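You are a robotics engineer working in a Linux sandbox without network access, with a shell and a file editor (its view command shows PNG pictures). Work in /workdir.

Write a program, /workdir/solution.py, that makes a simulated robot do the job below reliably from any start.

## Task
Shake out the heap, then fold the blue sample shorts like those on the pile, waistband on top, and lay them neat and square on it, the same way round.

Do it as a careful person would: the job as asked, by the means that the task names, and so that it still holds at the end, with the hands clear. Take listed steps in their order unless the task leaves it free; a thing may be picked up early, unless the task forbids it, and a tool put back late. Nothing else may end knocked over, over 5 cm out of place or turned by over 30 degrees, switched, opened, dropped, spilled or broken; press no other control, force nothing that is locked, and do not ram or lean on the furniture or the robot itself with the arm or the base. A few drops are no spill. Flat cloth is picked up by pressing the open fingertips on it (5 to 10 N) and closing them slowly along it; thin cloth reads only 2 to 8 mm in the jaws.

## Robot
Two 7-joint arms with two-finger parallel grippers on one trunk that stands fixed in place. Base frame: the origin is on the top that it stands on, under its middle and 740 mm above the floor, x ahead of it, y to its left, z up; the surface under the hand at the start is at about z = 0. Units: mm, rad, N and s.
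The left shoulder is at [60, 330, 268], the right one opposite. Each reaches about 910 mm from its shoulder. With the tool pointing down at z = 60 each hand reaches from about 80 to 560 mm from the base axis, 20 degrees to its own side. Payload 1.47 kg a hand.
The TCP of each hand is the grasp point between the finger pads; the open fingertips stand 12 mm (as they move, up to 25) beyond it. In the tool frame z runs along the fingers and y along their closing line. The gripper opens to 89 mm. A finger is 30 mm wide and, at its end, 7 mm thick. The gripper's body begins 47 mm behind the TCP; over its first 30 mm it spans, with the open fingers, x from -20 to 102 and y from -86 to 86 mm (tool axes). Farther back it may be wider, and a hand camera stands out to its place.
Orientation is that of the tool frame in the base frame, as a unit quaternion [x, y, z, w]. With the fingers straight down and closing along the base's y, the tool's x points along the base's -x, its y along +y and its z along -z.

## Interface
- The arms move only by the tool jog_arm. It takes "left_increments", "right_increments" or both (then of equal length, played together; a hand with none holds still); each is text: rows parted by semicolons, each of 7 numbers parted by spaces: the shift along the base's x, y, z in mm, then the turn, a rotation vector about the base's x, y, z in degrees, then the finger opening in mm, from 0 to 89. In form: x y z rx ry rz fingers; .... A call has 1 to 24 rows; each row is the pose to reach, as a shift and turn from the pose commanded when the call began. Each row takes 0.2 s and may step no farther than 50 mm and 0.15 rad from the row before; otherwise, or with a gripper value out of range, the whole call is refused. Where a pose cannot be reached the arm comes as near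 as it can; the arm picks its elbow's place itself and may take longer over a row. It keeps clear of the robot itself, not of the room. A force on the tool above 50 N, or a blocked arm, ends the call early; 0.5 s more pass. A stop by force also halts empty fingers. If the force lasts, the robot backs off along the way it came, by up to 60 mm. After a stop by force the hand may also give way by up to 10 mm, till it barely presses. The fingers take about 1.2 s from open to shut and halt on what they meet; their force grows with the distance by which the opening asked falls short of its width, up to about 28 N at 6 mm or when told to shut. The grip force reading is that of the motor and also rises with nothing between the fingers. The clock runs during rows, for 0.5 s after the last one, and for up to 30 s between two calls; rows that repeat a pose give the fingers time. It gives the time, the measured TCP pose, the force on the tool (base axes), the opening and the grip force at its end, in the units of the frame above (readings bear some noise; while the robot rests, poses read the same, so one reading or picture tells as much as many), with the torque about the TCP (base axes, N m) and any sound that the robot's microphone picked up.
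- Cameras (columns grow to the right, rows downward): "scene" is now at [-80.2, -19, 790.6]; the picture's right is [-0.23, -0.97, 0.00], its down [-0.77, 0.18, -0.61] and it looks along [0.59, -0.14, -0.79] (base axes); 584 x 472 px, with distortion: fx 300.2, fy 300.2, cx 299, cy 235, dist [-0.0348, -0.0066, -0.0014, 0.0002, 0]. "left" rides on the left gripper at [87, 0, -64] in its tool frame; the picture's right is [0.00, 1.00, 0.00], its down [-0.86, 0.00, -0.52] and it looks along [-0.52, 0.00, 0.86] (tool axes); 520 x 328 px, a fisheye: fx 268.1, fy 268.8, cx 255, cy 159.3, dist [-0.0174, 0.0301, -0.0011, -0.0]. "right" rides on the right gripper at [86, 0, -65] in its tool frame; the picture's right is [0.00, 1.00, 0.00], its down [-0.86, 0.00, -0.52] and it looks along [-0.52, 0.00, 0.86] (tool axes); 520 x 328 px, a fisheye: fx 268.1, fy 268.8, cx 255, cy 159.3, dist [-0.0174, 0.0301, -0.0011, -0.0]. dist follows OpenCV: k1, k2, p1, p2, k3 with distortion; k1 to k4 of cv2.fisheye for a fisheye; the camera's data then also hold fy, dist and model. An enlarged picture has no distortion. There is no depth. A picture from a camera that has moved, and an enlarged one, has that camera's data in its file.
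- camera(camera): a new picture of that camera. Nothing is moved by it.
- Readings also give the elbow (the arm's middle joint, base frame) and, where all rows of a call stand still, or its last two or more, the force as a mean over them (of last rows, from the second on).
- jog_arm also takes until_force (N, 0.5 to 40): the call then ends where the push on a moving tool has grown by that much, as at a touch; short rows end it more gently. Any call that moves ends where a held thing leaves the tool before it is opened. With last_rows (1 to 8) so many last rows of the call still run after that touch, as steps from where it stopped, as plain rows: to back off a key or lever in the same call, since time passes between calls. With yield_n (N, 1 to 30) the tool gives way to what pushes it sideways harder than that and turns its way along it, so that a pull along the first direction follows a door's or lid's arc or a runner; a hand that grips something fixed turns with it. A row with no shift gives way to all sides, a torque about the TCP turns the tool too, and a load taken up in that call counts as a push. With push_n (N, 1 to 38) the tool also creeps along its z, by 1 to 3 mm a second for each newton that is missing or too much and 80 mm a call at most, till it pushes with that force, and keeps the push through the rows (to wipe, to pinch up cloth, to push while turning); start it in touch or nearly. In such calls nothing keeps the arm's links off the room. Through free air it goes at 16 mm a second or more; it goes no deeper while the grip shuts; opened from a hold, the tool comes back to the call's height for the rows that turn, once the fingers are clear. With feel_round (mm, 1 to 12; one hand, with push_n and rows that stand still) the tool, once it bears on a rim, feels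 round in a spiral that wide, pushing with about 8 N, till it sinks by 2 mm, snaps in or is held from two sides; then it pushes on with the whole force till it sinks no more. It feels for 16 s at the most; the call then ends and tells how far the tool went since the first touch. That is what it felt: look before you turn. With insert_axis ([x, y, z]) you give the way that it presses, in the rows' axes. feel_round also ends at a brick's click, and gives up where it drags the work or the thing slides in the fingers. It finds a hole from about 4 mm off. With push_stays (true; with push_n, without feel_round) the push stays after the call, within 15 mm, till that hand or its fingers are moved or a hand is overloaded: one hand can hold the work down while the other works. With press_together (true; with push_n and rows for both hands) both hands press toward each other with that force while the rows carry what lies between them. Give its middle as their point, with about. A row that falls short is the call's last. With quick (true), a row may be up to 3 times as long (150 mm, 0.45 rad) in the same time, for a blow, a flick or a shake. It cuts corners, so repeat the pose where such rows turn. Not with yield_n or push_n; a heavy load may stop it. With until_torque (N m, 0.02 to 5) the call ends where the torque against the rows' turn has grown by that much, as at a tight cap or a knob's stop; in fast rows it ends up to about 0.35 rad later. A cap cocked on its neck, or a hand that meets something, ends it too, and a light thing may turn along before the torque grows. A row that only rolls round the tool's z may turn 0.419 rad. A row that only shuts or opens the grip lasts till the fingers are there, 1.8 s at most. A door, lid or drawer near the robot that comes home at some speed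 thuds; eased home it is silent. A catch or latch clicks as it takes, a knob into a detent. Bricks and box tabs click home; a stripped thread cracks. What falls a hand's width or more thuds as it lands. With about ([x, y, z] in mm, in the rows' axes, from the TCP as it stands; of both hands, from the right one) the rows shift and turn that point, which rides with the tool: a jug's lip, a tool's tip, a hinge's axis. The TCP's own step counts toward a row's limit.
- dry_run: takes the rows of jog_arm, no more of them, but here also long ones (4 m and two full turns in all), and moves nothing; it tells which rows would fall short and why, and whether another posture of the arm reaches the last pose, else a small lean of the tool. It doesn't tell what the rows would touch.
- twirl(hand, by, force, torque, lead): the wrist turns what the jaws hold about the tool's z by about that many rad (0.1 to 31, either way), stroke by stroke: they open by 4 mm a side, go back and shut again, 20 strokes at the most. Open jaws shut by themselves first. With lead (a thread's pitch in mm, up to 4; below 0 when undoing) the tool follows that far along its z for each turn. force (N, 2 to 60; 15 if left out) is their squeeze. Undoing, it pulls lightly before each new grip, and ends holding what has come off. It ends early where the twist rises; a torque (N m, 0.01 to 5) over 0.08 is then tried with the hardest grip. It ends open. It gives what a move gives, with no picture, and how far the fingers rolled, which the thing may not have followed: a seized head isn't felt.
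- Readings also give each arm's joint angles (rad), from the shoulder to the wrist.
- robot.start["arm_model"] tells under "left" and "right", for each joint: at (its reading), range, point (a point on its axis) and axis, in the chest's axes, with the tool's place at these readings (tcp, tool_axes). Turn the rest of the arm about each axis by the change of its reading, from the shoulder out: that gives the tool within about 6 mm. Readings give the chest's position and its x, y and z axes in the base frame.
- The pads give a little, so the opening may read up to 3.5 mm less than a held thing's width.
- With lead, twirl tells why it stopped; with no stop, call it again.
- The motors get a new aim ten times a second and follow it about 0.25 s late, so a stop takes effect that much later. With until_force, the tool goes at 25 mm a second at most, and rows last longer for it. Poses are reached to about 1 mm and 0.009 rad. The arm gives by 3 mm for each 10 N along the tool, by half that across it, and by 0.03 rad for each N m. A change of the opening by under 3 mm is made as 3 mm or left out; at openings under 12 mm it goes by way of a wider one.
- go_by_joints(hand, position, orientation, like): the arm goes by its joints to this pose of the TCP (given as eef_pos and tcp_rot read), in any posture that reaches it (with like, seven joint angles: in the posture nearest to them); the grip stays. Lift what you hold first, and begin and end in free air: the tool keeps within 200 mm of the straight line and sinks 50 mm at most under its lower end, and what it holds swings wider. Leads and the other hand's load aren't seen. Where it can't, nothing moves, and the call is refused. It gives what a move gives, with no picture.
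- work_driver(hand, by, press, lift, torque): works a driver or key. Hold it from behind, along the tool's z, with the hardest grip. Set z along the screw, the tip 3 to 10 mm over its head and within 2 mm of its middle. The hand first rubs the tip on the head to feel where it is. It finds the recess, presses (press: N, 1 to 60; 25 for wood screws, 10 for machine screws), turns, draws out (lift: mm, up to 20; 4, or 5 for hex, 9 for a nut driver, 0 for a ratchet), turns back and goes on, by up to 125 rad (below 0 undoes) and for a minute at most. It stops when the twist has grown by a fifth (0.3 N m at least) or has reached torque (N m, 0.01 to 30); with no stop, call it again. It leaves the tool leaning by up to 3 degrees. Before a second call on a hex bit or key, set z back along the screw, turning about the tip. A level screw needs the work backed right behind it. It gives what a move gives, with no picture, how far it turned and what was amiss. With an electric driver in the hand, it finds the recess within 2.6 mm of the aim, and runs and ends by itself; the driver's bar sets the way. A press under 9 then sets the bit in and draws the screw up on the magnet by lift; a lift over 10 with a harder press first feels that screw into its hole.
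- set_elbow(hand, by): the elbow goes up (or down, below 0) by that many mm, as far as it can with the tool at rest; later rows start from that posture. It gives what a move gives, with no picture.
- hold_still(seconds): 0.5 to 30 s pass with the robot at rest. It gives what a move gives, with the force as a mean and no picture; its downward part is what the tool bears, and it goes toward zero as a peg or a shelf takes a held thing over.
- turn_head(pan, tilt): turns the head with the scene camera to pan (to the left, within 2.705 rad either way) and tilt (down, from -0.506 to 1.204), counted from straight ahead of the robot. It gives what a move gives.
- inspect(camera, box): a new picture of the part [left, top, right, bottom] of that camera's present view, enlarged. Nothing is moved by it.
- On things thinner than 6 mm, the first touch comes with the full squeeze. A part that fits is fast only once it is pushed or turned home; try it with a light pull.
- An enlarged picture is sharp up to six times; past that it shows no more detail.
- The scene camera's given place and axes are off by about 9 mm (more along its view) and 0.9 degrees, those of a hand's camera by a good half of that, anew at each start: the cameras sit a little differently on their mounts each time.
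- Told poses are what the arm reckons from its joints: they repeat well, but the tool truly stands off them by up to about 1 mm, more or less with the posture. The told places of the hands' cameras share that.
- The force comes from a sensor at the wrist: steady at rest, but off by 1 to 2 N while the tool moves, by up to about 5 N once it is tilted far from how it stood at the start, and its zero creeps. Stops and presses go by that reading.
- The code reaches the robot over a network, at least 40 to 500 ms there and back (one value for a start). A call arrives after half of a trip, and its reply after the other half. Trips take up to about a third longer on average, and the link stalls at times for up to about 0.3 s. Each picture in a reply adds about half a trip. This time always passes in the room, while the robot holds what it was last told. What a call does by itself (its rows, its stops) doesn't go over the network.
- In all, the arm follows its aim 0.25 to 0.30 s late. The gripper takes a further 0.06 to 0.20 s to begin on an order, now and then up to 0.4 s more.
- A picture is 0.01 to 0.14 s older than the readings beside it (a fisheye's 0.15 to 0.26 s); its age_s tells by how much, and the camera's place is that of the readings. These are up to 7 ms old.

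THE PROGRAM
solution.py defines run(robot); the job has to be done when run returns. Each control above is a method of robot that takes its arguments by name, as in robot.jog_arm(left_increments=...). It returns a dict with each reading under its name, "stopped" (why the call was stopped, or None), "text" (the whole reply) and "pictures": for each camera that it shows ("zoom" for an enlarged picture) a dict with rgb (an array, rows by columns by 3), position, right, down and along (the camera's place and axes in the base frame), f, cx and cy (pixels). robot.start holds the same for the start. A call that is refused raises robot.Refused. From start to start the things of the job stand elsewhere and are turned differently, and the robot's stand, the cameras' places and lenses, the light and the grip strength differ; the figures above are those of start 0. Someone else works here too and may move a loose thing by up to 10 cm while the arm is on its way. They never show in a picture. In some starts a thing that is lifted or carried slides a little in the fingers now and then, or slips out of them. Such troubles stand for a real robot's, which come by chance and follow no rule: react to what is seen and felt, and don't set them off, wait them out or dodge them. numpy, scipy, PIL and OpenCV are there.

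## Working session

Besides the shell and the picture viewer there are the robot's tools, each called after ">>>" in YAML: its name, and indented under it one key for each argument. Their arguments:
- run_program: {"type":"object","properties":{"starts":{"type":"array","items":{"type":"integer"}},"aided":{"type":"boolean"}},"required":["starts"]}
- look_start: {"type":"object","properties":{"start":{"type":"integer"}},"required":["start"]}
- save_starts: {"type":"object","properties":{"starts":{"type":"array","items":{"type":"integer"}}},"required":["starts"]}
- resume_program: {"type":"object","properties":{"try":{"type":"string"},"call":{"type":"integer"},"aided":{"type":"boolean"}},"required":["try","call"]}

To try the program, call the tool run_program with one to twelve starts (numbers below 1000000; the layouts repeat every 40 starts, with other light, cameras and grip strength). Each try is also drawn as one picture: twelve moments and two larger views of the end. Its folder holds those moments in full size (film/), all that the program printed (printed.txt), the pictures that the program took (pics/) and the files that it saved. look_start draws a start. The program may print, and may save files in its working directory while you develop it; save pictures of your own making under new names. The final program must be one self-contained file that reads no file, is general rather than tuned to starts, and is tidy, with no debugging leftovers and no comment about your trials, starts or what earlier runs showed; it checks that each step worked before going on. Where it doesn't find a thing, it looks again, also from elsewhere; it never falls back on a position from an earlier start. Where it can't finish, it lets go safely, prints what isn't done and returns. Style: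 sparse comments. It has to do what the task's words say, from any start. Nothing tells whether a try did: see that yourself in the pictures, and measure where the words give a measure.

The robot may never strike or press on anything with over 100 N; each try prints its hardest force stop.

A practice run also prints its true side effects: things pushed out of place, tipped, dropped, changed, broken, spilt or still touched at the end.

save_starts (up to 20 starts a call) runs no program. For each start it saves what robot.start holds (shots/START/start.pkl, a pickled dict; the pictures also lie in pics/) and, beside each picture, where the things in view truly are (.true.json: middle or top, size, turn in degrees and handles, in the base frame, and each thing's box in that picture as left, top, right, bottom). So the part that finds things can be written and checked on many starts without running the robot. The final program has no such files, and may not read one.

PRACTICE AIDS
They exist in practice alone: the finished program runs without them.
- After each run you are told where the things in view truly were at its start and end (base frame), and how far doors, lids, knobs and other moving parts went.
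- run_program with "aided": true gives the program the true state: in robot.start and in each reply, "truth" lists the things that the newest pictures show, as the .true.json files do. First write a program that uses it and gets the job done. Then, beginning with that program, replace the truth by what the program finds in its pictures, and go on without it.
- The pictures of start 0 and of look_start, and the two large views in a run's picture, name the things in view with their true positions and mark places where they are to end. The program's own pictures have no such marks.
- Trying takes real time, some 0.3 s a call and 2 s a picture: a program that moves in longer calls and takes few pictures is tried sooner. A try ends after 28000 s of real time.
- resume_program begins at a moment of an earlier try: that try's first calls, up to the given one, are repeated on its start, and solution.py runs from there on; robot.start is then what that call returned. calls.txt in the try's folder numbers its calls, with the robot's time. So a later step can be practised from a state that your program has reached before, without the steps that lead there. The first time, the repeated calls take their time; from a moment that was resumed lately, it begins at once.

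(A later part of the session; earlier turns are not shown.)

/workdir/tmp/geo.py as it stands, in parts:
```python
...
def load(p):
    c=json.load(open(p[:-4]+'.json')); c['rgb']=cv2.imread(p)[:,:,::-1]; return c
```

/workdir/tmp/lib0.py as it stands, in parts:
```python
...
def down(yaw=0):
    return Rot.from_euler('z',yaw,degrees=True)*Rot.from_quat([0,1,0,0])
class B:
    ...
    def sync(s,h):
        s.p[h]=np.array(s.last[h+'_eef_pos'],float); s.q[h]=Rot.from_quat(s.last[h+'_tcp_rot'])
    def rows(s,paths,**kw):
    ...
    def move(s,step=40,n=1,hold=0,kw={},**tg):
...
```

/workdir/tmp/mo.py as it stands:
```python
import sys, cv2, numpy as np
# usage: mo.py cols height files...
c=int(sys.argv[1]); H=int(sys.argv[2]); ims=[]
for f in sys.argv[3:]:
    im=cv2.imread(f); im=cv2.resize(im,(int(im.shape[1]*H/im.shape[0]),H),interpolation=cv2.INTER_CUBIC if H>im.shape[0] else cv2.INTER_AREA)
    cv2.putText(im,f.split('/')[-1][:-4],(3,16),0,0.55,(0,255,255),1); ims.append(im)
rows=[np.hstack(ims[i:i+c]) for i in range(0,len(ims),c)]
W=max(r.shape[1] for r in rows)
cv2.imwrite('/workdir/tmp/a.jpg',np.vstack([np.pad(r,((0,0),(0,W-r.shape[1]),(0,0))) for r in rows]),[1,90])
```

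View /workdir/runs/004_start3/pics/010_zoom.png

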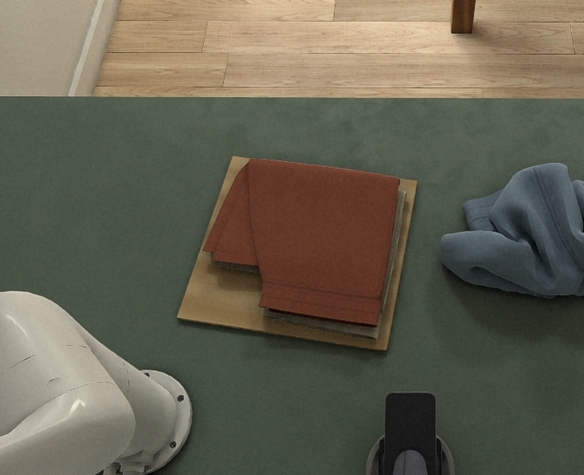

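```bash
cd /workdir; which gcc cc g++ clang tcc rustc go as ld; python3 --version; python3 -c "
import pkgutil; print([m.name for m in pkgutil.iter_modules() if 'site-packages' in str(m.module_finder.path) or 'dist-packages' in str(m.module_finder.path)])"; cat runs/004_start3/pics/010_zoom.json; python3 -c "
import cv2; print(cv2.imread('runs/004_start3/pics/010_zoom.png').shape)"; lscpu | head -20
```

```text
Python 3.13.15
['OpenGL', 'PIL', 'absl', 'etils', 'fsspec', 'glfw', 'importlib_resources', 'mujoco', 'numpy', 'scipy', 'typing_extensions', 'zipp']
{"position": [-91.1, 0.1, 776.7], "right": [0.0016, -1.0, 0.0], "down": [-0.8915, -0.0015, -0.453], "along": [0.453, 0.0007, -0.8915], "f": 626.5, "cx": 409.0, "cy": 248.7, "age_s": 0.129}(475, 584, 3)which: no gcc in (/usr/local/sbin:/usr/local/bin:/usr/sbin:/usr/bin:/sbin:/bin)
which: no cc in (/usr/local/sbin:/usr/local/bin:/usr/sbin:/usr/bin:/sbin:/bin)
which: no g++ in (/usr/local/sbin:/usr/local/bin:/usr/sbin:/usr/bin:/sbin:/bin)
which: no clang in (/usr/local/sbin:/usr/local/bin:/usr/sbin:/usr/bin:/sbin:/bin)
which: no tcc in (/usr/local/sbin:/usr/local/bin:/usr/sbin:/usr/bin:/sbin:/bin)
which: no rustc in (/usr/local/sbin:/usr/local/bin:/usr/sbin:/usr/bin:/sbin:/bin)
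which: no go in (/usr/local/sbin:/usr/local/bin:/usr/sbin:/usr/bin:/sbin:/bin)
which: no as in (/usr/local/sbin:/usr/local/bin:/usr/sbin:/usr/bin:/sbin:/bin)
which: no ld in (/usr/local/sbin:/usr/local/bin:/usr/sbin:/usr/bin:/sbin:/bin)
bash: lscpu: command not found
```

```bash
cd /workdir; cat > tmp/kin.py <<'E'
import numpy as np, pickle
from scipy.spatial.transform import Rotation as Rot
from scipy.optimize import least_squares
M=pickle.load(open('/workdir/shots/0/start.pkl','rb'))['arm_model']
def fk(h,q):
    m=M[h]; R=Rot.identity(); t=np.zeros(3); pts=[]
    for i in range(7):
        p=np.array(m['point'][i]); a=np.array(m['axis'][i]); a=a/np.linalg.norm(a)
        pts.append(R.apply(p)+t+[0,0,268])
        r=Rot.from_rotvec(a*(q[i]-m['at'][i]))
        t=R.apply(p-r.apply(p))+t; R=R*r
    return R.apply(m['tcp'])+t+[0,0,268], R*Rot.from_matrix(np.array(m['tool_axes']).T), np.array(pts)
def tool(yaw,az=0,tilt=0):
    a=np.radians(az)
    return Rot.from_rotvec(np.radians(tilt)*np.array([np.sin(a),-np.cos(a),0]))*Rot.from_euler('z',yaw,degrees=True)*Rot.from_quat([0,1,0,0])
SH={'left':np.array([60,330]),'right':np.array([60,-330])}
def azi(h,p): d=np.array(p[:2])-SH[h]; return np.degrees(np.arctan2(d[1],d[0]))
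def ik(h,p,R):
    q0=np.array([np.radians(azi(h,p))*(1 if h=='right' else -1),0,0,1.5,0,1.0,0])
    def f(q):
        P,Q,_=fk(h,q); return np.r_[P-p,(Q*R.inv()).as_rotvec()*300,q[2]*2]
    rg=np.array(M[h]['range']); r=least_squares(f,q0,bounds=(rg[:,0],rg[:,1]))
    return r.x,np.linalg.norm(r.fun[:6]),fk(h,r.x)[2]
if __name__=='__main__':
    np.set_printoptions(precision=2,suppress=True)
    for h,p,t in [('right',[400,-500,350],0),('right',[450,-150,10],0),('right',[200,-150,10],0),('right',[430,-130,700],45),('right',[430,-130,700],60),('right',[430,-130,780],90),('right',[430,-130,180],90),('right',[520,-130,180],90),('right',[330,-150,180],90),('right',[330,-150,700],45),('right',[330,-150,400],0),
       ('left',[430,-130,180],90),('left',[430,-130,780],90),('left',[430,-130,700],70),('left',[520,-130,780],90),('left',[550,-300,10],30),('left',[550,-200,10],0),('left',[400,400,350],0)]:
        a=azi(h,p); q,e,pts=ik(h,np.array(p,float),tool(a+180,a,t))
        print(h,p,t,'err %.1f'%e,q,'elbow',pts[3].round(),'wrist',pts[5].round())
E
python3 tmp/kin.py
```

```text
right [400, -500, 350] 0 err 0.0 [-0.46 -0.33 -0.    2.02  0.    1.45  0.  ] elbow [  20. -310.  562.] wrist [ 332. -466.  597.]
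right [450, -150, 10] 0 err 0.0 [ 0.43  0.3   0.    2.4   0.    0.44 -0.  ] elbow [ 184. -273.  533.] wrist [ 381. -182.  257.]
right [200, -150, 10] 0 err 0.0 [ 0.91 -0.23 -0.    3.1   0.    0.28  0.  ] elbow [  50. -342.  565.] wrist [ 153. -210.  257.]
right [430, -130, 700] 45 err 0.0 [ 0.5  -0.33 -0.    1.3  -0.    1.39  0.  ] elbow [  20. -351.  562.] wrist [ 229. -238.  821.]
right [430, -130, 700] 60 err 0.0 [ 0.5  -0.56 -0.    1.7  -0.    0.95  0.  ] elbow [ -37. -382.  545.] wrist [ 209. -250.  758.]
right [430, -130, 780] 90 err 0.0 [ 0.5  -0.64 -0.    1.93 -0.    0.28  0.  ] elbow [ -57. -393.  534.] wrist [ 213. -247.  704.]
right [430, -130, 180] 90 err 0.0 [ 1.75  1.56 -1.09  2.89  0.45 -1.66  1.44] elbow [ 52. -33. 248.] wrist [ 249. -314.  170.]
right [520, -130, 180] 90 err 0.1 [ 1.24  1.02 -0.86  2.6   0.22 -1.66  0.74] elbow [184. -89. 392.] wrist [ 314. -275.  124.]
right [330, -150, 180] 90 err 5.2 [-0.9   1.77  0.77  3.16 -0.83 -1.66 -1.79] elbow [ 262. -527.  172.] wrist [  86. -223.  191.]
right [330, -150, 700] 45 err 0.0 [ 0.59 -0.58 -0.    1.46 -0.    1.48  0.  ] elbow [ -37. -395.  542.] wrist [ 140. -277.  821.]
right [330, -150, 400] 0 err 0.0 [ 0.59 -0.48 -0.    2.    0.    1.62  0.  ] elbow [ -15. -380.  552.] wrist [ 267. -192.  647.]
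left [430, -130, 180] 90 err 0.0 [ 0.89  0.78 -0.    2.3   0.   -1.5  -0.  ] elbow [212. 141. 440.] wrist [275.  62. 104.]
left [430, -130, 780] 90 err 0.0 [ 0.89 -0.11  0.    1.49 -0.    0.18  0.  ] elbow [ 73. 314. 565.] wrist [275.  62. 704.]
left [430, -130, 700] 70 err 0.0 [ 0.89 -0.13  0.    1.49 -0.    0.56  0.  ] elbow [ 69. 319. 565.] wrist [268.  71. 713.]
left [520, -130, 780] 90 err 0.0 [ 0.79  0.12  0.    1.23 -0.    0.22  0.  ] elbow [121. 269. 553.] wrist [346.  45. 704.]
left [550, -300, 10] 30 err 0.0 [ 0.91  1.17  0.    1.06 -0.    0.39  0.  ] elbow [238. 101. 334.] wrist [ 434. -151.  186.]
left [550, -200, 10] 0 err 0.0 [ 0.82  1.31  0.    0.59 -0.    1.24  0.  ] elbow [261. 112. 294.] wrist [ 498. -144.  257.]
left [400, 400, 350] 0 err 0.0 [-0.2  -0.44 -0.    2.12 -0.    1.47  0.  ] elbow [-16. 314. 555.] wrist [326. 385. 597.]
```

```bash
cd /workdir; cat >> tmp/lib0.py <<'E'
def tool(yaw,az=0,tilt=0):
    a=np.radians(az)
    return Rot.from_rotvec(np.radians(tilt)*np.array([np.sin(a),-np.cos(a),0]))*down(yaw)
SH={'left':np.array([60,330]),'right':np.array([60,-330])}
def azi(h,p): d=np.array(p[:2])-SH[h]; return np.degrees(np.arctan2(d[1],d[0]))
def nat(h,p,tilt=0,roll=0): a=azi(h,p); return tool(a+180+roll,a,tilt)
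def goj(b,h,p,q):
    t=time.time()
    b.last=b.r.go_by_joints(hand=h,position=[float(v) for v in p],orientation=[float(v) for v in q.as_quat()],like=[float(np.radians(azi(h,p))*(1 if h=='right' else -1)),0,0,1.7,0,1.2,0])
    b.sync(h); print('goj',h,b.last['clock'],b.last[h+'_eef_pos'],b.last[h+'_joint angles'],'%.1fs'%(time.time()-t))
def truth(r):
    for t in r.get('truth',[]):
        if 'blue' in t['name']: print('  truth',{k:t[k] for k in ('centre','own_corners','neck','top_z','lies_open')}); return t
def look(b,c='scene'):
    t=time.time(); r=b.r.camera(camera=c); print('look',r['clock'] if 'clock' in r else '','%.1fs'%(time.time()-t)); return truth(r)
def zoom(b,box,c='scene'):
    r=b.r.inspect(camera=c,box=box); return truth(r)
E
cat tmp/lib0.py > solution.py; cat >> solution.py <<'E'
def run(robot):
    b=B(robot); print(time.time())
    p=[420,-520,350]; goj(b,'right',p,nat('right',p))
    p=[420,400,350]; goj(b,'left',p,nat('left',p))
    robot.turn_head(pan=-1.9,tilt=0.9); look(b)
    robot.turn_head(pan=-0.25,tilt=0.95)
    t=look(b); c=np.array(t['centre'])
    p=[c[0],c[1],150]; b.move(right=(p,nat('right',p),50))
    b.move(right=([c[0],c[1],t['top_z']-45],None,50),step=30)
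    b.move(right=(None,None,0))
    p=np.array([c[0]+30,c[1]+30,720]); b.move(right=(p,nat('right',p,55),0),step=48)
    robot.turn_head(pan=-0.25,tilt=0.6)
    look(b)
    q=b.q['right']
    b.rows({'right':[(p+[0,0,z],q,0) for z in (-120,-120,0,0,-120,-120,0,0,-120,-120,0,0)]},quick=True)
    look(b); print(time.time())
E
```

```text
(no output)
```

>>> run_program:
  starts: [0,2,1]
  aided: true

```text
start 0: the program ran to its end; ended at 31 s after 14 calls; force stops 0; side effects: sample is still touched; picture: runs/005_start0/film.png
truly, at the start (base frame, mm): blue sample shorts middle [486.0, -188.0, 32.0], its own corners (two of the hem, then the upper outer ends) [[429.0, -188.0, 1.0], [538.0, -258.0, 2.0], [548.0, -199.0, 2.0], [459.0, -96.0, 1.0]], the middle of its top edge [565.0, -115.0, 4.0], 23% lying open; folded shorts middle [239.0, 113.0, 30.0], turned 153.0 degrees; folded shorts middle [242.0, 105.0, 14.0], turned 151.0 degrees; sample board middle [241.0, 107.0, 3.0], turned 152.0 degrees; graded nest leaflet middle [541.0, -827.0, 120.0], turned 135.0 degrees
truly, at the end (base frame, mm): blue sample shorts middle [527.0, -154.0, 553.0], its own corners (two of the hem, then the upper outer ends) [[462.0, -101.0, 428.0], [515.0, -221.0, 368.0], [591.0, -179.0, 481.0], [568.0, -81.0, 543.0]], the middle of its top edge [629.0, -184.0, 578.0], 17% lying open
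1798337215.6001732
goj right 3.6 [419.8, -520.2, 349.8] [-0.487, -0.239, 0.002, 1.941, -0.002, 1.442, 0.0] 2.9s
goj left 6.8 [419.9, 400.7, 349.8] [-0.164, -0.374, -0.024, 2.063, -0.007, 1.454, 0.012] 2.7s
look  1.1s
  truth {'centre': [486.0, -188.0, 32.0], 'own_corners': [[429.0, -188.0, 1.0], [538.0, -258.0, 2.0], [548.0, -199.0, 2.0], [459.0, -96.0, 1.0]], 'neck': [565.0, -115.0, 4.0], 'top_z': 105.0, 'lies_open': 0.23}
look  1.4s
  truth {'centre': [486.0, -188.0, 32.0], 'own_corners': [[429.0, -188.0, 1.0], [538.0, -258.0, 2.0], [548.0, -199.0, 2.0], [459.0, -96.0, 1.0]], 'neck': [565.0, -115.0, 4.0], 'top_z': 105.0, 'lies_open': 0.23}
right t 14.6 cmd [ 486. -188.  150.] is [486.9, -188.2, 150.9] F [-0.1, 0.0, -0.1] w 49.9 0.1 None 2.5s
right t 15.9 cmd [ 486. -188.   60.] is [486.0, -188.8, 60.2] F [0.0, 0.3, 0.4] w 49.9 0.0 None 3.7s
right t 22.2 cmd [ 486. -188.   60.] is [486.1, -187.7, 60.6] F [-0.1, 0.0, 0.3] w 4.3 4.5 None 43.1s
right t 25.8 cmd [ 516. -158.  720.] is [516.4, -157.9, 720.7] F [-0.3, 0.1, -1.4] w 3.9 3.4 None 17.3s
look  1.3s
  truth {'centre': [534.0, -149.0, 557.0], 'own_corners': [[474.0, -89.0, 430.0], [534.0, -215.0, 371.0], [602.0, -170.0, 490.0], [569.0, -77.0, 551.0]], 'neck': [633.0, -179.0, 590.0], 'top_z': 708.0, 'lies_open': 0.16}
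right t 30.6 cmd [ 516. -158.  720.] is [516.5, -158.0, 721.2] F [-0.4, 0.3, -1.6] w 3.9 3.7 None 12.9s
look  1.2s
  truth {'centre': [527.0, -154.0, 554.0], 'own_corners': [[465.0, -102.0, 428.0], [514.0, -220.0, 369.0], [590.0, -177.0, 481.0], [566.0, -82.0, 542.0]], 'neck': [627.0, -186.0, 578.0], 'top_z': 706.0, 'lies_open': 0.17}
1798337313.9740877

start 2: the program ran to its end; ended at 29 s after 14 calls; force stops 0; side effects: sample is still touched; picture: runs/005_start2/film.png
truly, at the start (base frame, mm): blue sample shorts middle [317.0, -167.0, 28.0], its own corners (two of the hem, then the upper outer ends) [[313.0, -135.0, 1.0], [321.0, -231.0, 1.0], [310.0, -221.0, 15.0], [281.0, -198.0, 1.0]], the middle of its top edge [335.0, -247.0, 41.0], 24% lying open
truly, at the end (base frame, mm): blue sample shorts middle [373.0, -116.0, 580.0], its own corners (two of the hem, then the upper outer ends) [[410.0, -127.0, 361.0], [437.0, -100.0, 407.0], [388.0, -125.0, 647.0], [359.0, -169.0, 556.0]], the middle of its top edge [406.0, -163.0, 662.0], 15% lying open; folded shorts middle [375.0, 301.0, 30.0], turned 92.0 degrees; folded shorts middle [370.0, 295.0, 14.0], turned 90.0 degrees; sample board middle [371.0, 296.0, 3.0], turned 91.0 degrees
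1798337217.0050552
goj right 3.6 [419.9, -519.6, 350.2] [-0.503, -0.243, 0.016, 1.944, 0.003, 1.436, 0.0] 3.1s
goj left 7.0 [419.6, 400.4, 350.0] [-0.166, -0.374, -0.023, 2.061, -0.005, 1.457, 0.003] 3.4s
look  1.4s
  truth {'centre': [317.0, -167.0, 28.0], 'own_corners': [[313.0, -135.0, 1.0], [321.0, -231.0, 1.0], [310.0, -221.0, 15.0], [281.0, -198.0, 1.0]], 'neck': [335.0, -247.0, 41.0], 'top_z': 89.0, 'lies_open': 0.24}
look  1.6s
  truth {'centre': [317.0, -167.0, 28.0], 'own_corners': [[313.0, -135.0, 1.0], [321.0, -231.0, 1.0], [310.0, -221.0, 15.0], [281.0, -198.0, 1.0]], 'neck': [335.0, -247.0, 41.0], 'top_z': 89.0, 'lies_open': 0.24}
right t 15.1 cmd [ 317. -167.  150.] is [316.2, -167.6, 150.0] F [-0.2, -0.2, -0.2] w 49.9 0.0 None 2.7s
right t 16.6 cmd [ 317. -167.   44.] is [317.9, -167.0, 45.5] F [-0.3, -0.5, 4.9] w 49.9 0.1 None 5.4s
right t 19.2 cmd [ 317. -167.   44.] is [318.1, -167.2, 46.0] F [-0.7, -2.1, 7.1] w 7.5 19.1 None 25.1s
right t 23.1 cmd [ 347. -137.  720.] is [347.0, -137.5, 720.4] F [-0.3, -0.1, -0.8] w 6.7 17.4 None 24.0s
look  3.0s
  truth {'centre': [374.0, -113.0, 582.0], 'own_corners': [[408.0, -128.0, 375.0], [439.0, -103.0, 411.0], [386.0, -126.0, 647.0], [357.0, -167.0, 555.0]], 'neck': [407.0, -163.0, 663.0], 'top_z': 739.0, 'lies_open': 0.16}
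right t 28.3 cmd [ 347. -137.  720.] is [347.2, -137.6, 720.2] F [-0.2, -0.8, -1.5] w 6.7 18.2 None 17.5s
look  2.2s
  truth {'centre': [373.0, -116.0, 580.0], 'own_corners': [[407.0, -131.0, 361.0], [440.0, -101.0, 407.0], [388.0, -126.0, 647.0], [357.0, -169.0, 556.0]], 'neck': [406.0, -164.0, 663.0], 'top_z': 740.0, 'lies_open': 0.15}
1798337316.7840273

start 1: the program ran to its end; ended at 29 s after 14 calls; force stops 0; side effects: sample is still touched; picture: runs/005_start1/film.png
truly, at the start (base frame, mm): blue sample shorts middle [524.0, -144.0, 28.0], its own corners (two of the hem, then the upper outer ends) [[550.0, -163.0, 1.0], [476.0, -102.0, 1.0], [492.0, -101.0, 15.0], [528.0, -96.0, 1.0]], the middle of its top edge [455.0, -100.0, 41.0], 24% lying open; folded shorts middle [234.0, 145.0, 30.0], turned 150.0 degrees; folded shorts middle [236.0, 137.0, 14.0], turned 148.0 degrees; sample board middle [236.0, 139.0, 3.0], turned 149.0 degrees; graded nest leaflet middle [578.0, -790.0, 120.0], turned 135.0 degrees
truly, at the end (base frame, mm): blue sample shorts middle [582.0, -107.0, 567.0], its own corners (two of the hem, then the upper outer ends) [[627.0, -92.0, 336.0], [639.0, -179.0, 452.0], [602.0, -100.0, 639.0], [582.0, -145.0, 507.0]], the middle of its top edge [618.0, -144.0, 638.0], 14% lying open; folded shorts middle [234.0, 145.0, 30.0], turned 150.0 degrees
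1798337215.6220908
goj right 2.6 [362.8, -507.5, 339.2] [-0.925, -0.468, 0.3, 2.149, 0.147, 1.433, 1.801] 2.1s
goj left 6.2 [419.9, 400.4, 349.4] [-0.202, -0.375, 0.007, 2.065, 0.005, 1.452, -0.009] 3.0s
look  1.0s
  truth {'centre': [524.0, -144.0, 28.0], 'own_corners': [[550.0, -163.0, 1.0], [476.0, -102.0, 1.0], [492.0, -101.0, 15.0], [528.0, -96.0, 1.0]], 'neck': [455.0, -100.0, 41.0], 'top_z': 89.0, 'lies_open': 0.24}
look  1.1s
  truth {'centre': [524.0, -144.0, 28.0], 'own_corners': [[550.0, -163.0, 1.0], [476.0, -102.0, 1.0], [492.0, -101.0, 15.0], [528.0, -96.0, 1.0]], 'neck': [455.0, -100.0, 41.0], 'top_z': 89.0, 'lies_open': 0.24}
right t 13.2 cmd [ 524. -144.  150.] is [390.8, -444.0, 308.1] F [-0.3, 0.1, 0.3] w 49.9 0.0 stopped in row 6 (right hand): the arm was blocked (forearm on something outside); the commanded pose is now the measured one 1.7s
right t 16.8 cmd [ 524. -144.   44.] is [524.7, -143.8, 44.3] F [-0.6, -1.2, 2.9] w 49.9 0.3 None 7.5s
right t 19.0 cmd [ 524. -144.   44.] is [525.3, -142.5, 45.7] F [-0.6, 1.2, 3.5] w 9.2 27.9 None 23.5s
right t 23.2 cmd [ 554. -114.  720.] is [554.4, -114.3, 719.5] F [-0.5, 1.1, -4.1] w 8.4 25.7 None 27.9s
look  1.4s
  truth {'centre': [581.0, -108.0, 567.0], 'own_corners': [[628.0, -88.0, 341.0], [627.0, -181.0, 452.0], [602.0, -101.0, 639.0], [585.0, -143.0, 507.0]], 'neck': [617.0, -148.0, 640.0], 'top_z': 744.0, 'lies_open': 0.14}
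right t 28.5 cmd [ 554. -114.  720.] is [554.4, -113.6, 720.3] F [-0.7, 1.0, -4.2] w 8.4 26.2 None 18.5s
look  1.3s
  truth {'centre': [582.0, -107.0, 567.0], 'own_corners': [[626.0, -93.0, 336.0], [639.0, -180.0, 452.0], [602.0, -100.0, 639.0], [581.0, -146.0, 507.0]], 'neck': [618.0, -144.0, 638.0], 'top_z': 745.0, 'lies_open': 0.14}
1798337315.1022453
```

```bash
cd /workdir; python3 tmp/mo.py 4 400 runs/005_start[012]/pics/0{0[1-9],[1-9]*}_scene.png 2>&1 || ls runs/005_start0/pics
```

```text
(no output)
```

View /workdir/tmp/a.jpg

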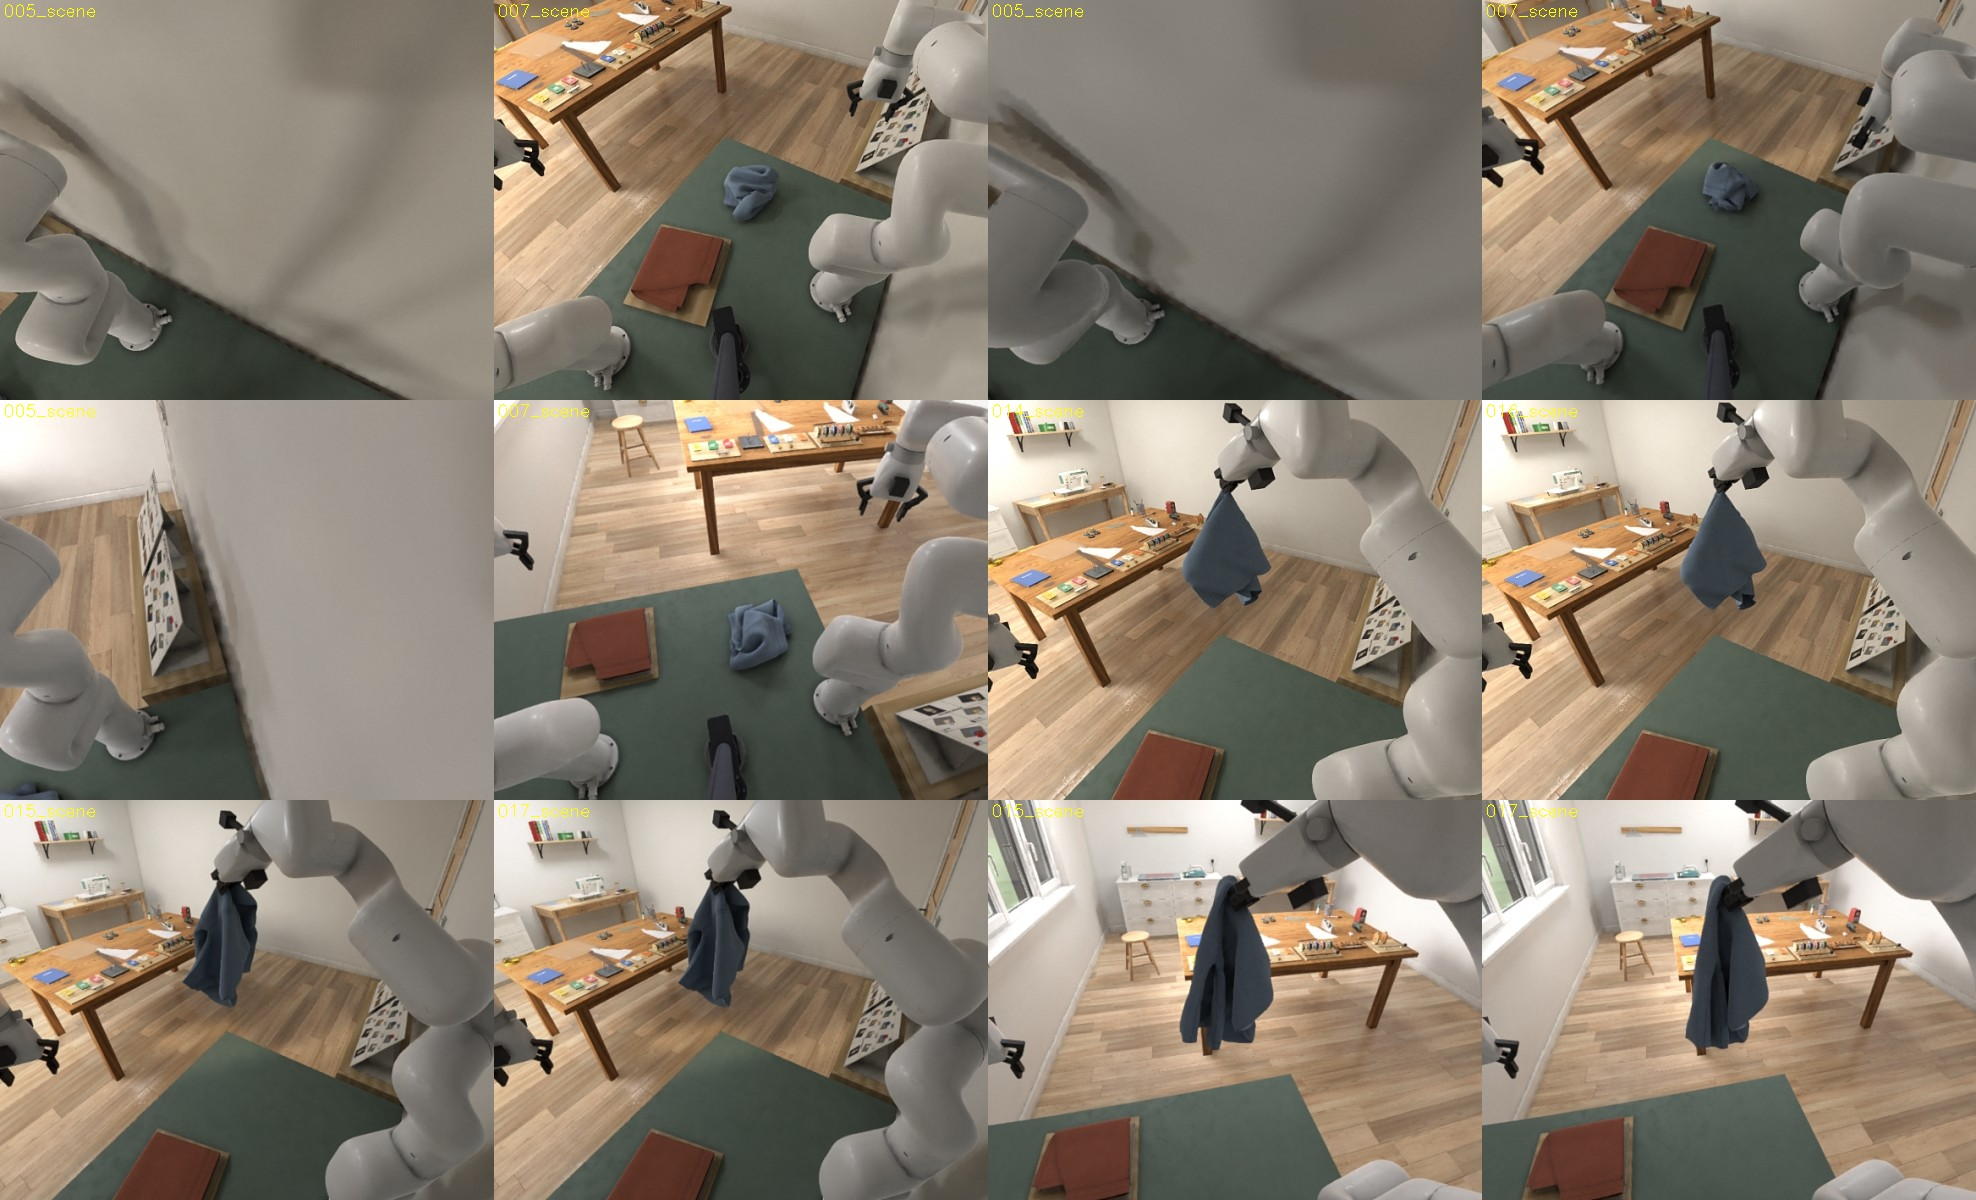

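```bash
cd /workdir; cat tmp/lib0.py > solution.py; cat >> solution.py <<'E'
def run(robot):
    b=B(robot)
    t=look(b); oc=np.array(t['own_corners']); c=oc[oc[:,2].argmin()]+[0,0,22]
    a=np.radians(azi('left',c)); u=np.array([np.cos(a),np.sin(a),0]); q=nat('left',c,90)
    b.move(left=(c-u*250,q,89),step=48)
    t=look(b,'left'); zoom(b,[230,130,390,330])
    t=look(b); oc=np.array(t['own_corners']); c=oc[oc[:,2].argmin()]+[0,0,22]
    b.move(left=(c+u*12,q,89),step=48)
    look(b,'left')
    b.move(left=(None,None,0))
    look(b,'left')
    p=b.p['right']
    b.move(left=([480,-130,560],None,0),step=48)
    b.move(right=(None,None,89))
    pr=[600,-420,450]
    pl=[500,-160,760]
    b.move(right=(pr,nat('right',pr,45),89),left=(pl,nat('left',pl,80),0),step=48)
    robot.turn_head(pan=-0.25,tilt=0.7)
    look(b); zoom(b,[200,60,400,360])
    p=b.p['left'];q=b.q['left']
    b.rows({'left':[(p+[0,0,z],q,0) for z in (-100,0,-100,0,-100,0,0,0)]},quick=True)
    look(b); zoom(b,[200,60,400,360])
E
```

```text
(no output)
```

>>> resume_program:
  try: "005_start0"
  call: 14
  aided: true

```text
start 0: the program ran to its end; ended at 50 s after 18 calls; force stops 0; side effects: sample is still touched; picture: runs/006_start0/film.png
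truly, at the start (base frame, mm): blue sample shorts middle [486.0, -188.0, 32.0], its own corners (two of the hem, then the upper outer ends) [[429.0, -188.0, 1.0], [538.0, -258.0, 2.0], [548.0, -199.0, 2.0], [459.0, -96.0, 1.0]], the middle of its top edge [565.0, -115.0, 4.0], 23% lying open; folded shorts middle [239.0, 113.0, 30.0], turned 153.0 degrees; folded shorts middle [242.0, 105.0, 14.0], turned 151.0 degrees; sample board middle [241.0, 107.0, 3.0], turned 152.0 degrees; graded nest leaflet middle [541.0, -827.0, 120.0], turned 135.0 degrees
truly, at the end (base frame, mm): blue sample shorts middle [493.0, -146.0, 479.0], its own corners (two of the hem, then the upper outer ends) [[507.0, -88.0, 262.0], [509.0, -189.0, 745.0], [472.0, -207.0, 426.0], [466.0, -152.0, 277.0]], the middle of its top edge [530.0, -156.0, 355.0], 15% lying open
ners': [[461.0, -98.0, 429.0], [513.0, -214.0, 367.0], [588.0, -171.0, 479.0], [563.0, -81.0, 540.0]], 'neck': [628.0, -181.0, 576.0], 'top_z': 706.0, 'lies_open': 0.16}
look  1.1s
  truth {'centre': [526.0, -152.0, 553.0], 'own_corners': [[460.0, -98.0, 429.0], [513.0, -213.0, 366.0], [588.0, -171.0, 479.0], [562.0, -81.0, 540.0]], 'neck': [628.0, -181.0, 576.0], 'top_z': 706.0, 'lies_open': 0.16}
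left t 36.1 cmd [ 521. -222.  388.] is [520.4, -223.0, 387.4] F [0.9, 1.1, 0.0] w 88.9 0.0 None 6.2s
look  1.4s
  truth {'centre': [533.0, -156.0, 553.0], 'own_corners': [[476.0, -106.0, 424.0], [536.0, -234.0, 368.0], [598.0, -177.0, 483.0], [568.0, -84.0, 540.0]], 'neck': [634.0, -180.0, 580.0], 'top_z': 705.0, 'lies_open': 0.16}
left t 39.5 cmd [ 521. -222.  388.] is [520.2, -222.5, 387.6] F [1.4, 1.0, 0.0] w 2.3 27.4 None 12.9s
look  2.2s
  truth {'centre': [531.0, -157.0, 553.0], 'own_corners': [[472.0, -103.0, 425.0], [532.0, -255.0, 379.0], [590.0, -181.0, 481.0], [566.0, -84.0, 540.0]], 'neck': [629.0, -185.0, 578.0], 'top_z': 706.0, 'lies_open': 0.16}
left t 41.1 cmd [ 480. -130.  560.] is [479.0, -130.2, 559.8] F [1.2, 0.8, -0.9] w 2.3 27.9 None 8.8s
right t 43.1 cmd [ 517. -158.  721.] is [516.3, -157.9, 720.4] F [-0.3, 0.2, -0.1] w 88.9 0.1 None 11.7s
right t 45.5 cmd [ 600. -420.  450.] is [599.6, -420.4, 449.3] F [-0.4, 0.4, 0.0] w 88.9 0.2 None 12.2s
left t 45.5 cmd [ 500. -160.  760.] is [499.3, -161.0, 760.0] F [1.1, 0.7, -1.3] w 2.3 27.6 None 12.2s
look  1.3s
  truth {'centre': [530.0, -145.0, 478.0], 'own_corners': [[591.0, -108.0, 271.0], [509.0, -189.0, 744.0], [511.0, -186.0, 420.0], [528.0, -154.0, 273.0]], 'neck': [580.0, -153.0, 358.0], 'top_z': 780.0, 'lies_open': 0.14}
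  truth {'centre': [527.0, -144.0, 478.0], 'own_corners': [[588.0, -100.0, 270.0], [509.0, -189.0, 744.0], [501.0, -183.0, 420.0], [525.0, -148.0, 274.0]], 'neck': [577.0, -152.0, 358.0], 'top_z': 780.0, 'lies_open': 0.14}
left t 49.4 cmd [ 500. -160.  760.] is [499.7, -160.5, 759.9] F [1.1, 1.0, -1.3] w 2.3 27.9 None 12.7s
look  1.3s
  truth {'centre': [498.0, -146.0, 479.0], 'own_corners': [[513.0, -86.0, 263.0], [509.0, -189.0, 745.0], [476.0, -197.0, 425.0], [481.0, -150.0, 276.0]], 'neck': [539.0, -153.0, 356.0], 'top_z': 782.0, 'lies_open': 0.14}
  truth {'centre': [494.0, -146.0, 479.0], 'own_corners': [[507.0, -86.0, 263.0], [509.0, -189.0, 745.0], [472.0, -203.0, 426.0], [472.0, -149.0, 277.0]], 'neck': [532.0, -155.0, 356.0], 'top_z': 782.0, 'lies_open': 0.14}
```

```bash
cd /workdir; ls runs/006_start0/pics/*.png; python3 tmp/mo.py 4 440 runs/006_start0/pics/*.png
```

```text
runs/006_start0/pics/019_scene.png
runs/006_start0/pics/020_scene.png
runs/006_start0/pics/022_left.png
runs/006_start0/pics/023_zoom.png
runs/006_start0/pics/024_scene.png
runs/006_start0/pics/026_left.png
runs/006_start0/pics/029_left.png
runs/006_start0/pics/035_scene.png
runs/006_start0/pics/036_zoom.png
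runs/006_start0/pics/038_scene.png
runs/006_start0/pics/039_zoom.png
```

View /workdir/tmp/a.jpg

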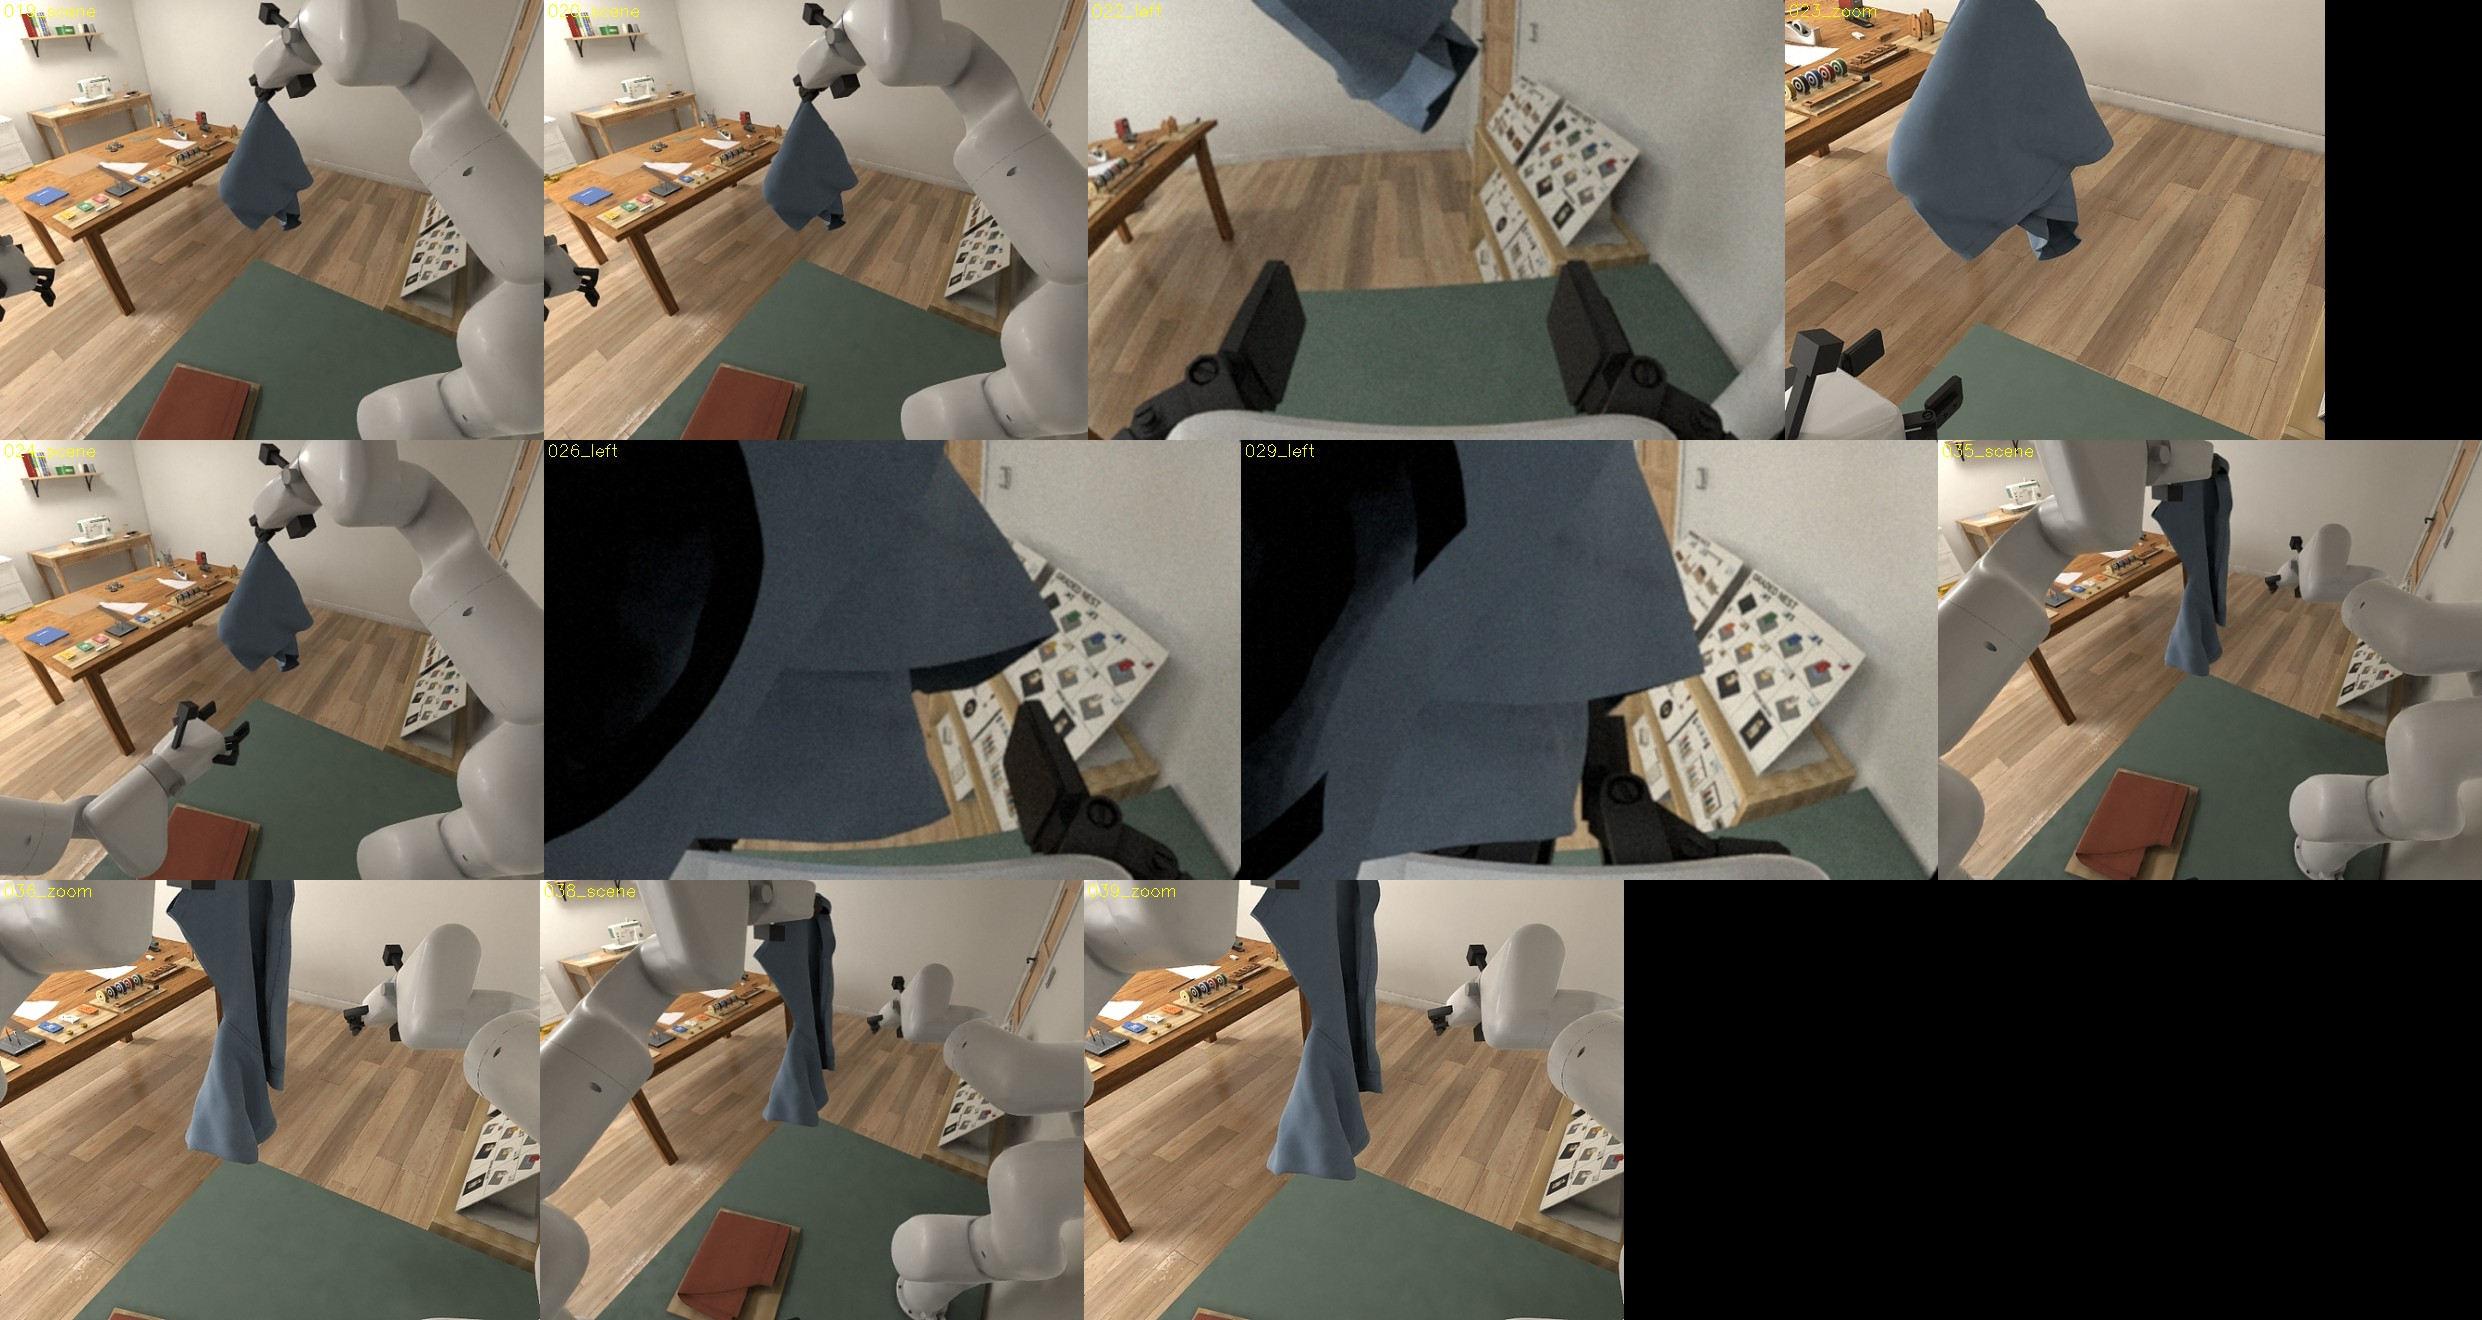

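```bash
cd /workdir; cat >> tmp/lib0.py <<'E'
PARK={'right':np.array([620,-450,380]),'left':np.array([450,400,380])}
def park(b,hs=('left','right')):
    b.move(step=48,**{h:(PARK[h],nat(h,PARK[h],0),89) for h in hs})
def near(h,p,yaw):
    a=azi(h,p)+180
    return a+(yaw-a+90)%180-90
def pinch(b,tg,w=60,push=7):
    # tg: hand -> (xy, closing direction deg, tilt)
    q={h:tool(near(h,p,d-90),azi(h,p),t) for h,(p,d,t) in tg.items()}
    b.move(step=48,**{h:([*tg[h][0],110],q[h],w) for h in tg})
    b.move(step=40,**{h:([*tg[h][0],38],q[h],w) for h in tg})
    for h in tg:
        b.move(step=10,kw=dict(until_force=4),**{h:([*tg[h][0],5],q[h],w)})
    b.rows({h:[(b.p[h],b.q[h],x) for x in list(np.linspace(w,0,9))+[0,0]] for h in tg},push_n=push)
E
cat tmp/lib0.py > solution.py; cat >> solution.py <<'E'
def run(robot):
    b=B(robot)
    for p,t in (([640,-130,540],70),([640,-130,470],65),([520,-160,300],45),([240,-230,50],20)):
        b.move(left=(p,nat('left',p,t),0),step=40)
    b.move(left=(None,None,89))
    b.move(left=(b.p['left']+[0,0,200],None,89))
    park(b)
    robot.turn_head(pan=-0.3,tilt=0.98)
    t=look(b); zoom(b,[180,120,420,340])
    oc=np.array(t['own_corners']); w=oc[2:,:2]
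E
```

```text
(no output)
```

>>> resume_program:
  try: "006_start0"
  call: 32
  aided: true

```text
start 0: the program ran to its end; ended at 68 s after 10 calls; force stops 0; side effects: none; picture: runs/007_start0/film.png
truly, at the start (base frame, mm): blue sample shorts middle [486.0, -188.0, 32.0], its own corners (two of the hem, then the upper outer ends) [[429.0, -188.0, 1.0], [538.0, -258.0, 2.0], [548.0, -199.0, 2.0], [459.0, -96.0, 1.0]], the middle of its top edge [565.0, -115.0, 4.0], 23% lying open; folded shorts middle [239.0, 113.0, 30.0], turned 153.0 degrees; folded shorts middle [242.0, 105.0, 14.0], turned 151.0 degrees; sample board middle [241.0, 107.0, 3.0], turned 152.0 degrees; graded nest leaflet middle [541.0, -827.0, 120.0], turned 135.0 degrees
truly, at the end (base frame, mm): blue sample shorts middle [505.0, -151.0, 17.0], its own corners (two of the hem, then the upper outer ends) [[690.0, -29.0, 8.0], [222.0, -261.0, 10.0], [583.0, -173.0, 15.0], [635.0, -113.0, 2.0]], the middle of its top edge [638.0, -149.0, 27.0], 41% lying open
left t 52.3 cmd [ 640. -130.  540.] is [640.0, -129.3, 541.3] F [1.0, 1.1, -1.1] w 2.3 27.9 None 11.8s
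left t 53.4 cmd [ 640. -130.  470.] is [639.5, -130.5, 471.4] F [1.4, 0.8, -1.6] w 2.3 27.9 None 6.0s
left t 55.9 cmd [ 520. -160.  300.] is [520.2, -159.9, 299.9] F [1.0, 0.7, -0.8] w 2.3 28.1 None 10.4s
left t 58.6 cmd [ 240. -230.   50.] is [239.6, -230.2, 50.0] F [1.2, 0.1, -0.2] w 2.3 28.3 None 11.3s
left t 60.6 cmd [ 240. -230.   50.] is [239.6, -229.9, 49.8] F [0.7, 0.1, -0.3] w 88.9 0.0 None 6.4s
left t 62.1 cmd [ 240. -230.  250.] is [239.7, -229.4, 249.6] F [0.5, -0.3, -0.7] w 88.9 0.0 None 4.6s
left t 66.5 cmd [450. 400. 380.] is [450.3, 398.8, 379.4] F [0.3, 0.1, -0.4] w 88.9 0.0 None 3.9s
right t 66.5 cmd [ 620. -450.  380.] is [619.7, -450.1, 380.2] F [-0.2, 0.2, 0.0] w 88.9 0.1 None 3.9s
look  1.3s
  truth {'centre': [505.0, -151.0, 17.0], 'own_corners': [[690.0, -29.0, 8.0], [222.0, -261.0, 10.0], [583.0, -173.0, 15.0], [635.0, -113.0, 2.0]], 'neck': [638.0, -149.0, 27.0], 'top_z': 49.0, 'lies_open': 0.41}
  truth {'centre': [505.0, -151.0, 17.0], 'own_corners': [[690.0, -29.0, 8.0], [222.0, -261.0, 10.0], [583.0, -173.0, 15.0], [635.0, -113.0, 2.0]], 'neck': [638.0, -149.0, 27.0], 'top_z': 49.0, 'lies_open': 0.41}
```

```bash
cd /workdir; python3 tmp/mo.py 2 760 $(ls runs/007_start0/pics/*.png | tail -2); tail -3 runs/007_start0/calls.txt
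```

```text
40 67.7 s turn_head
41 67.7 s camera
42 67.8 s inspect
```

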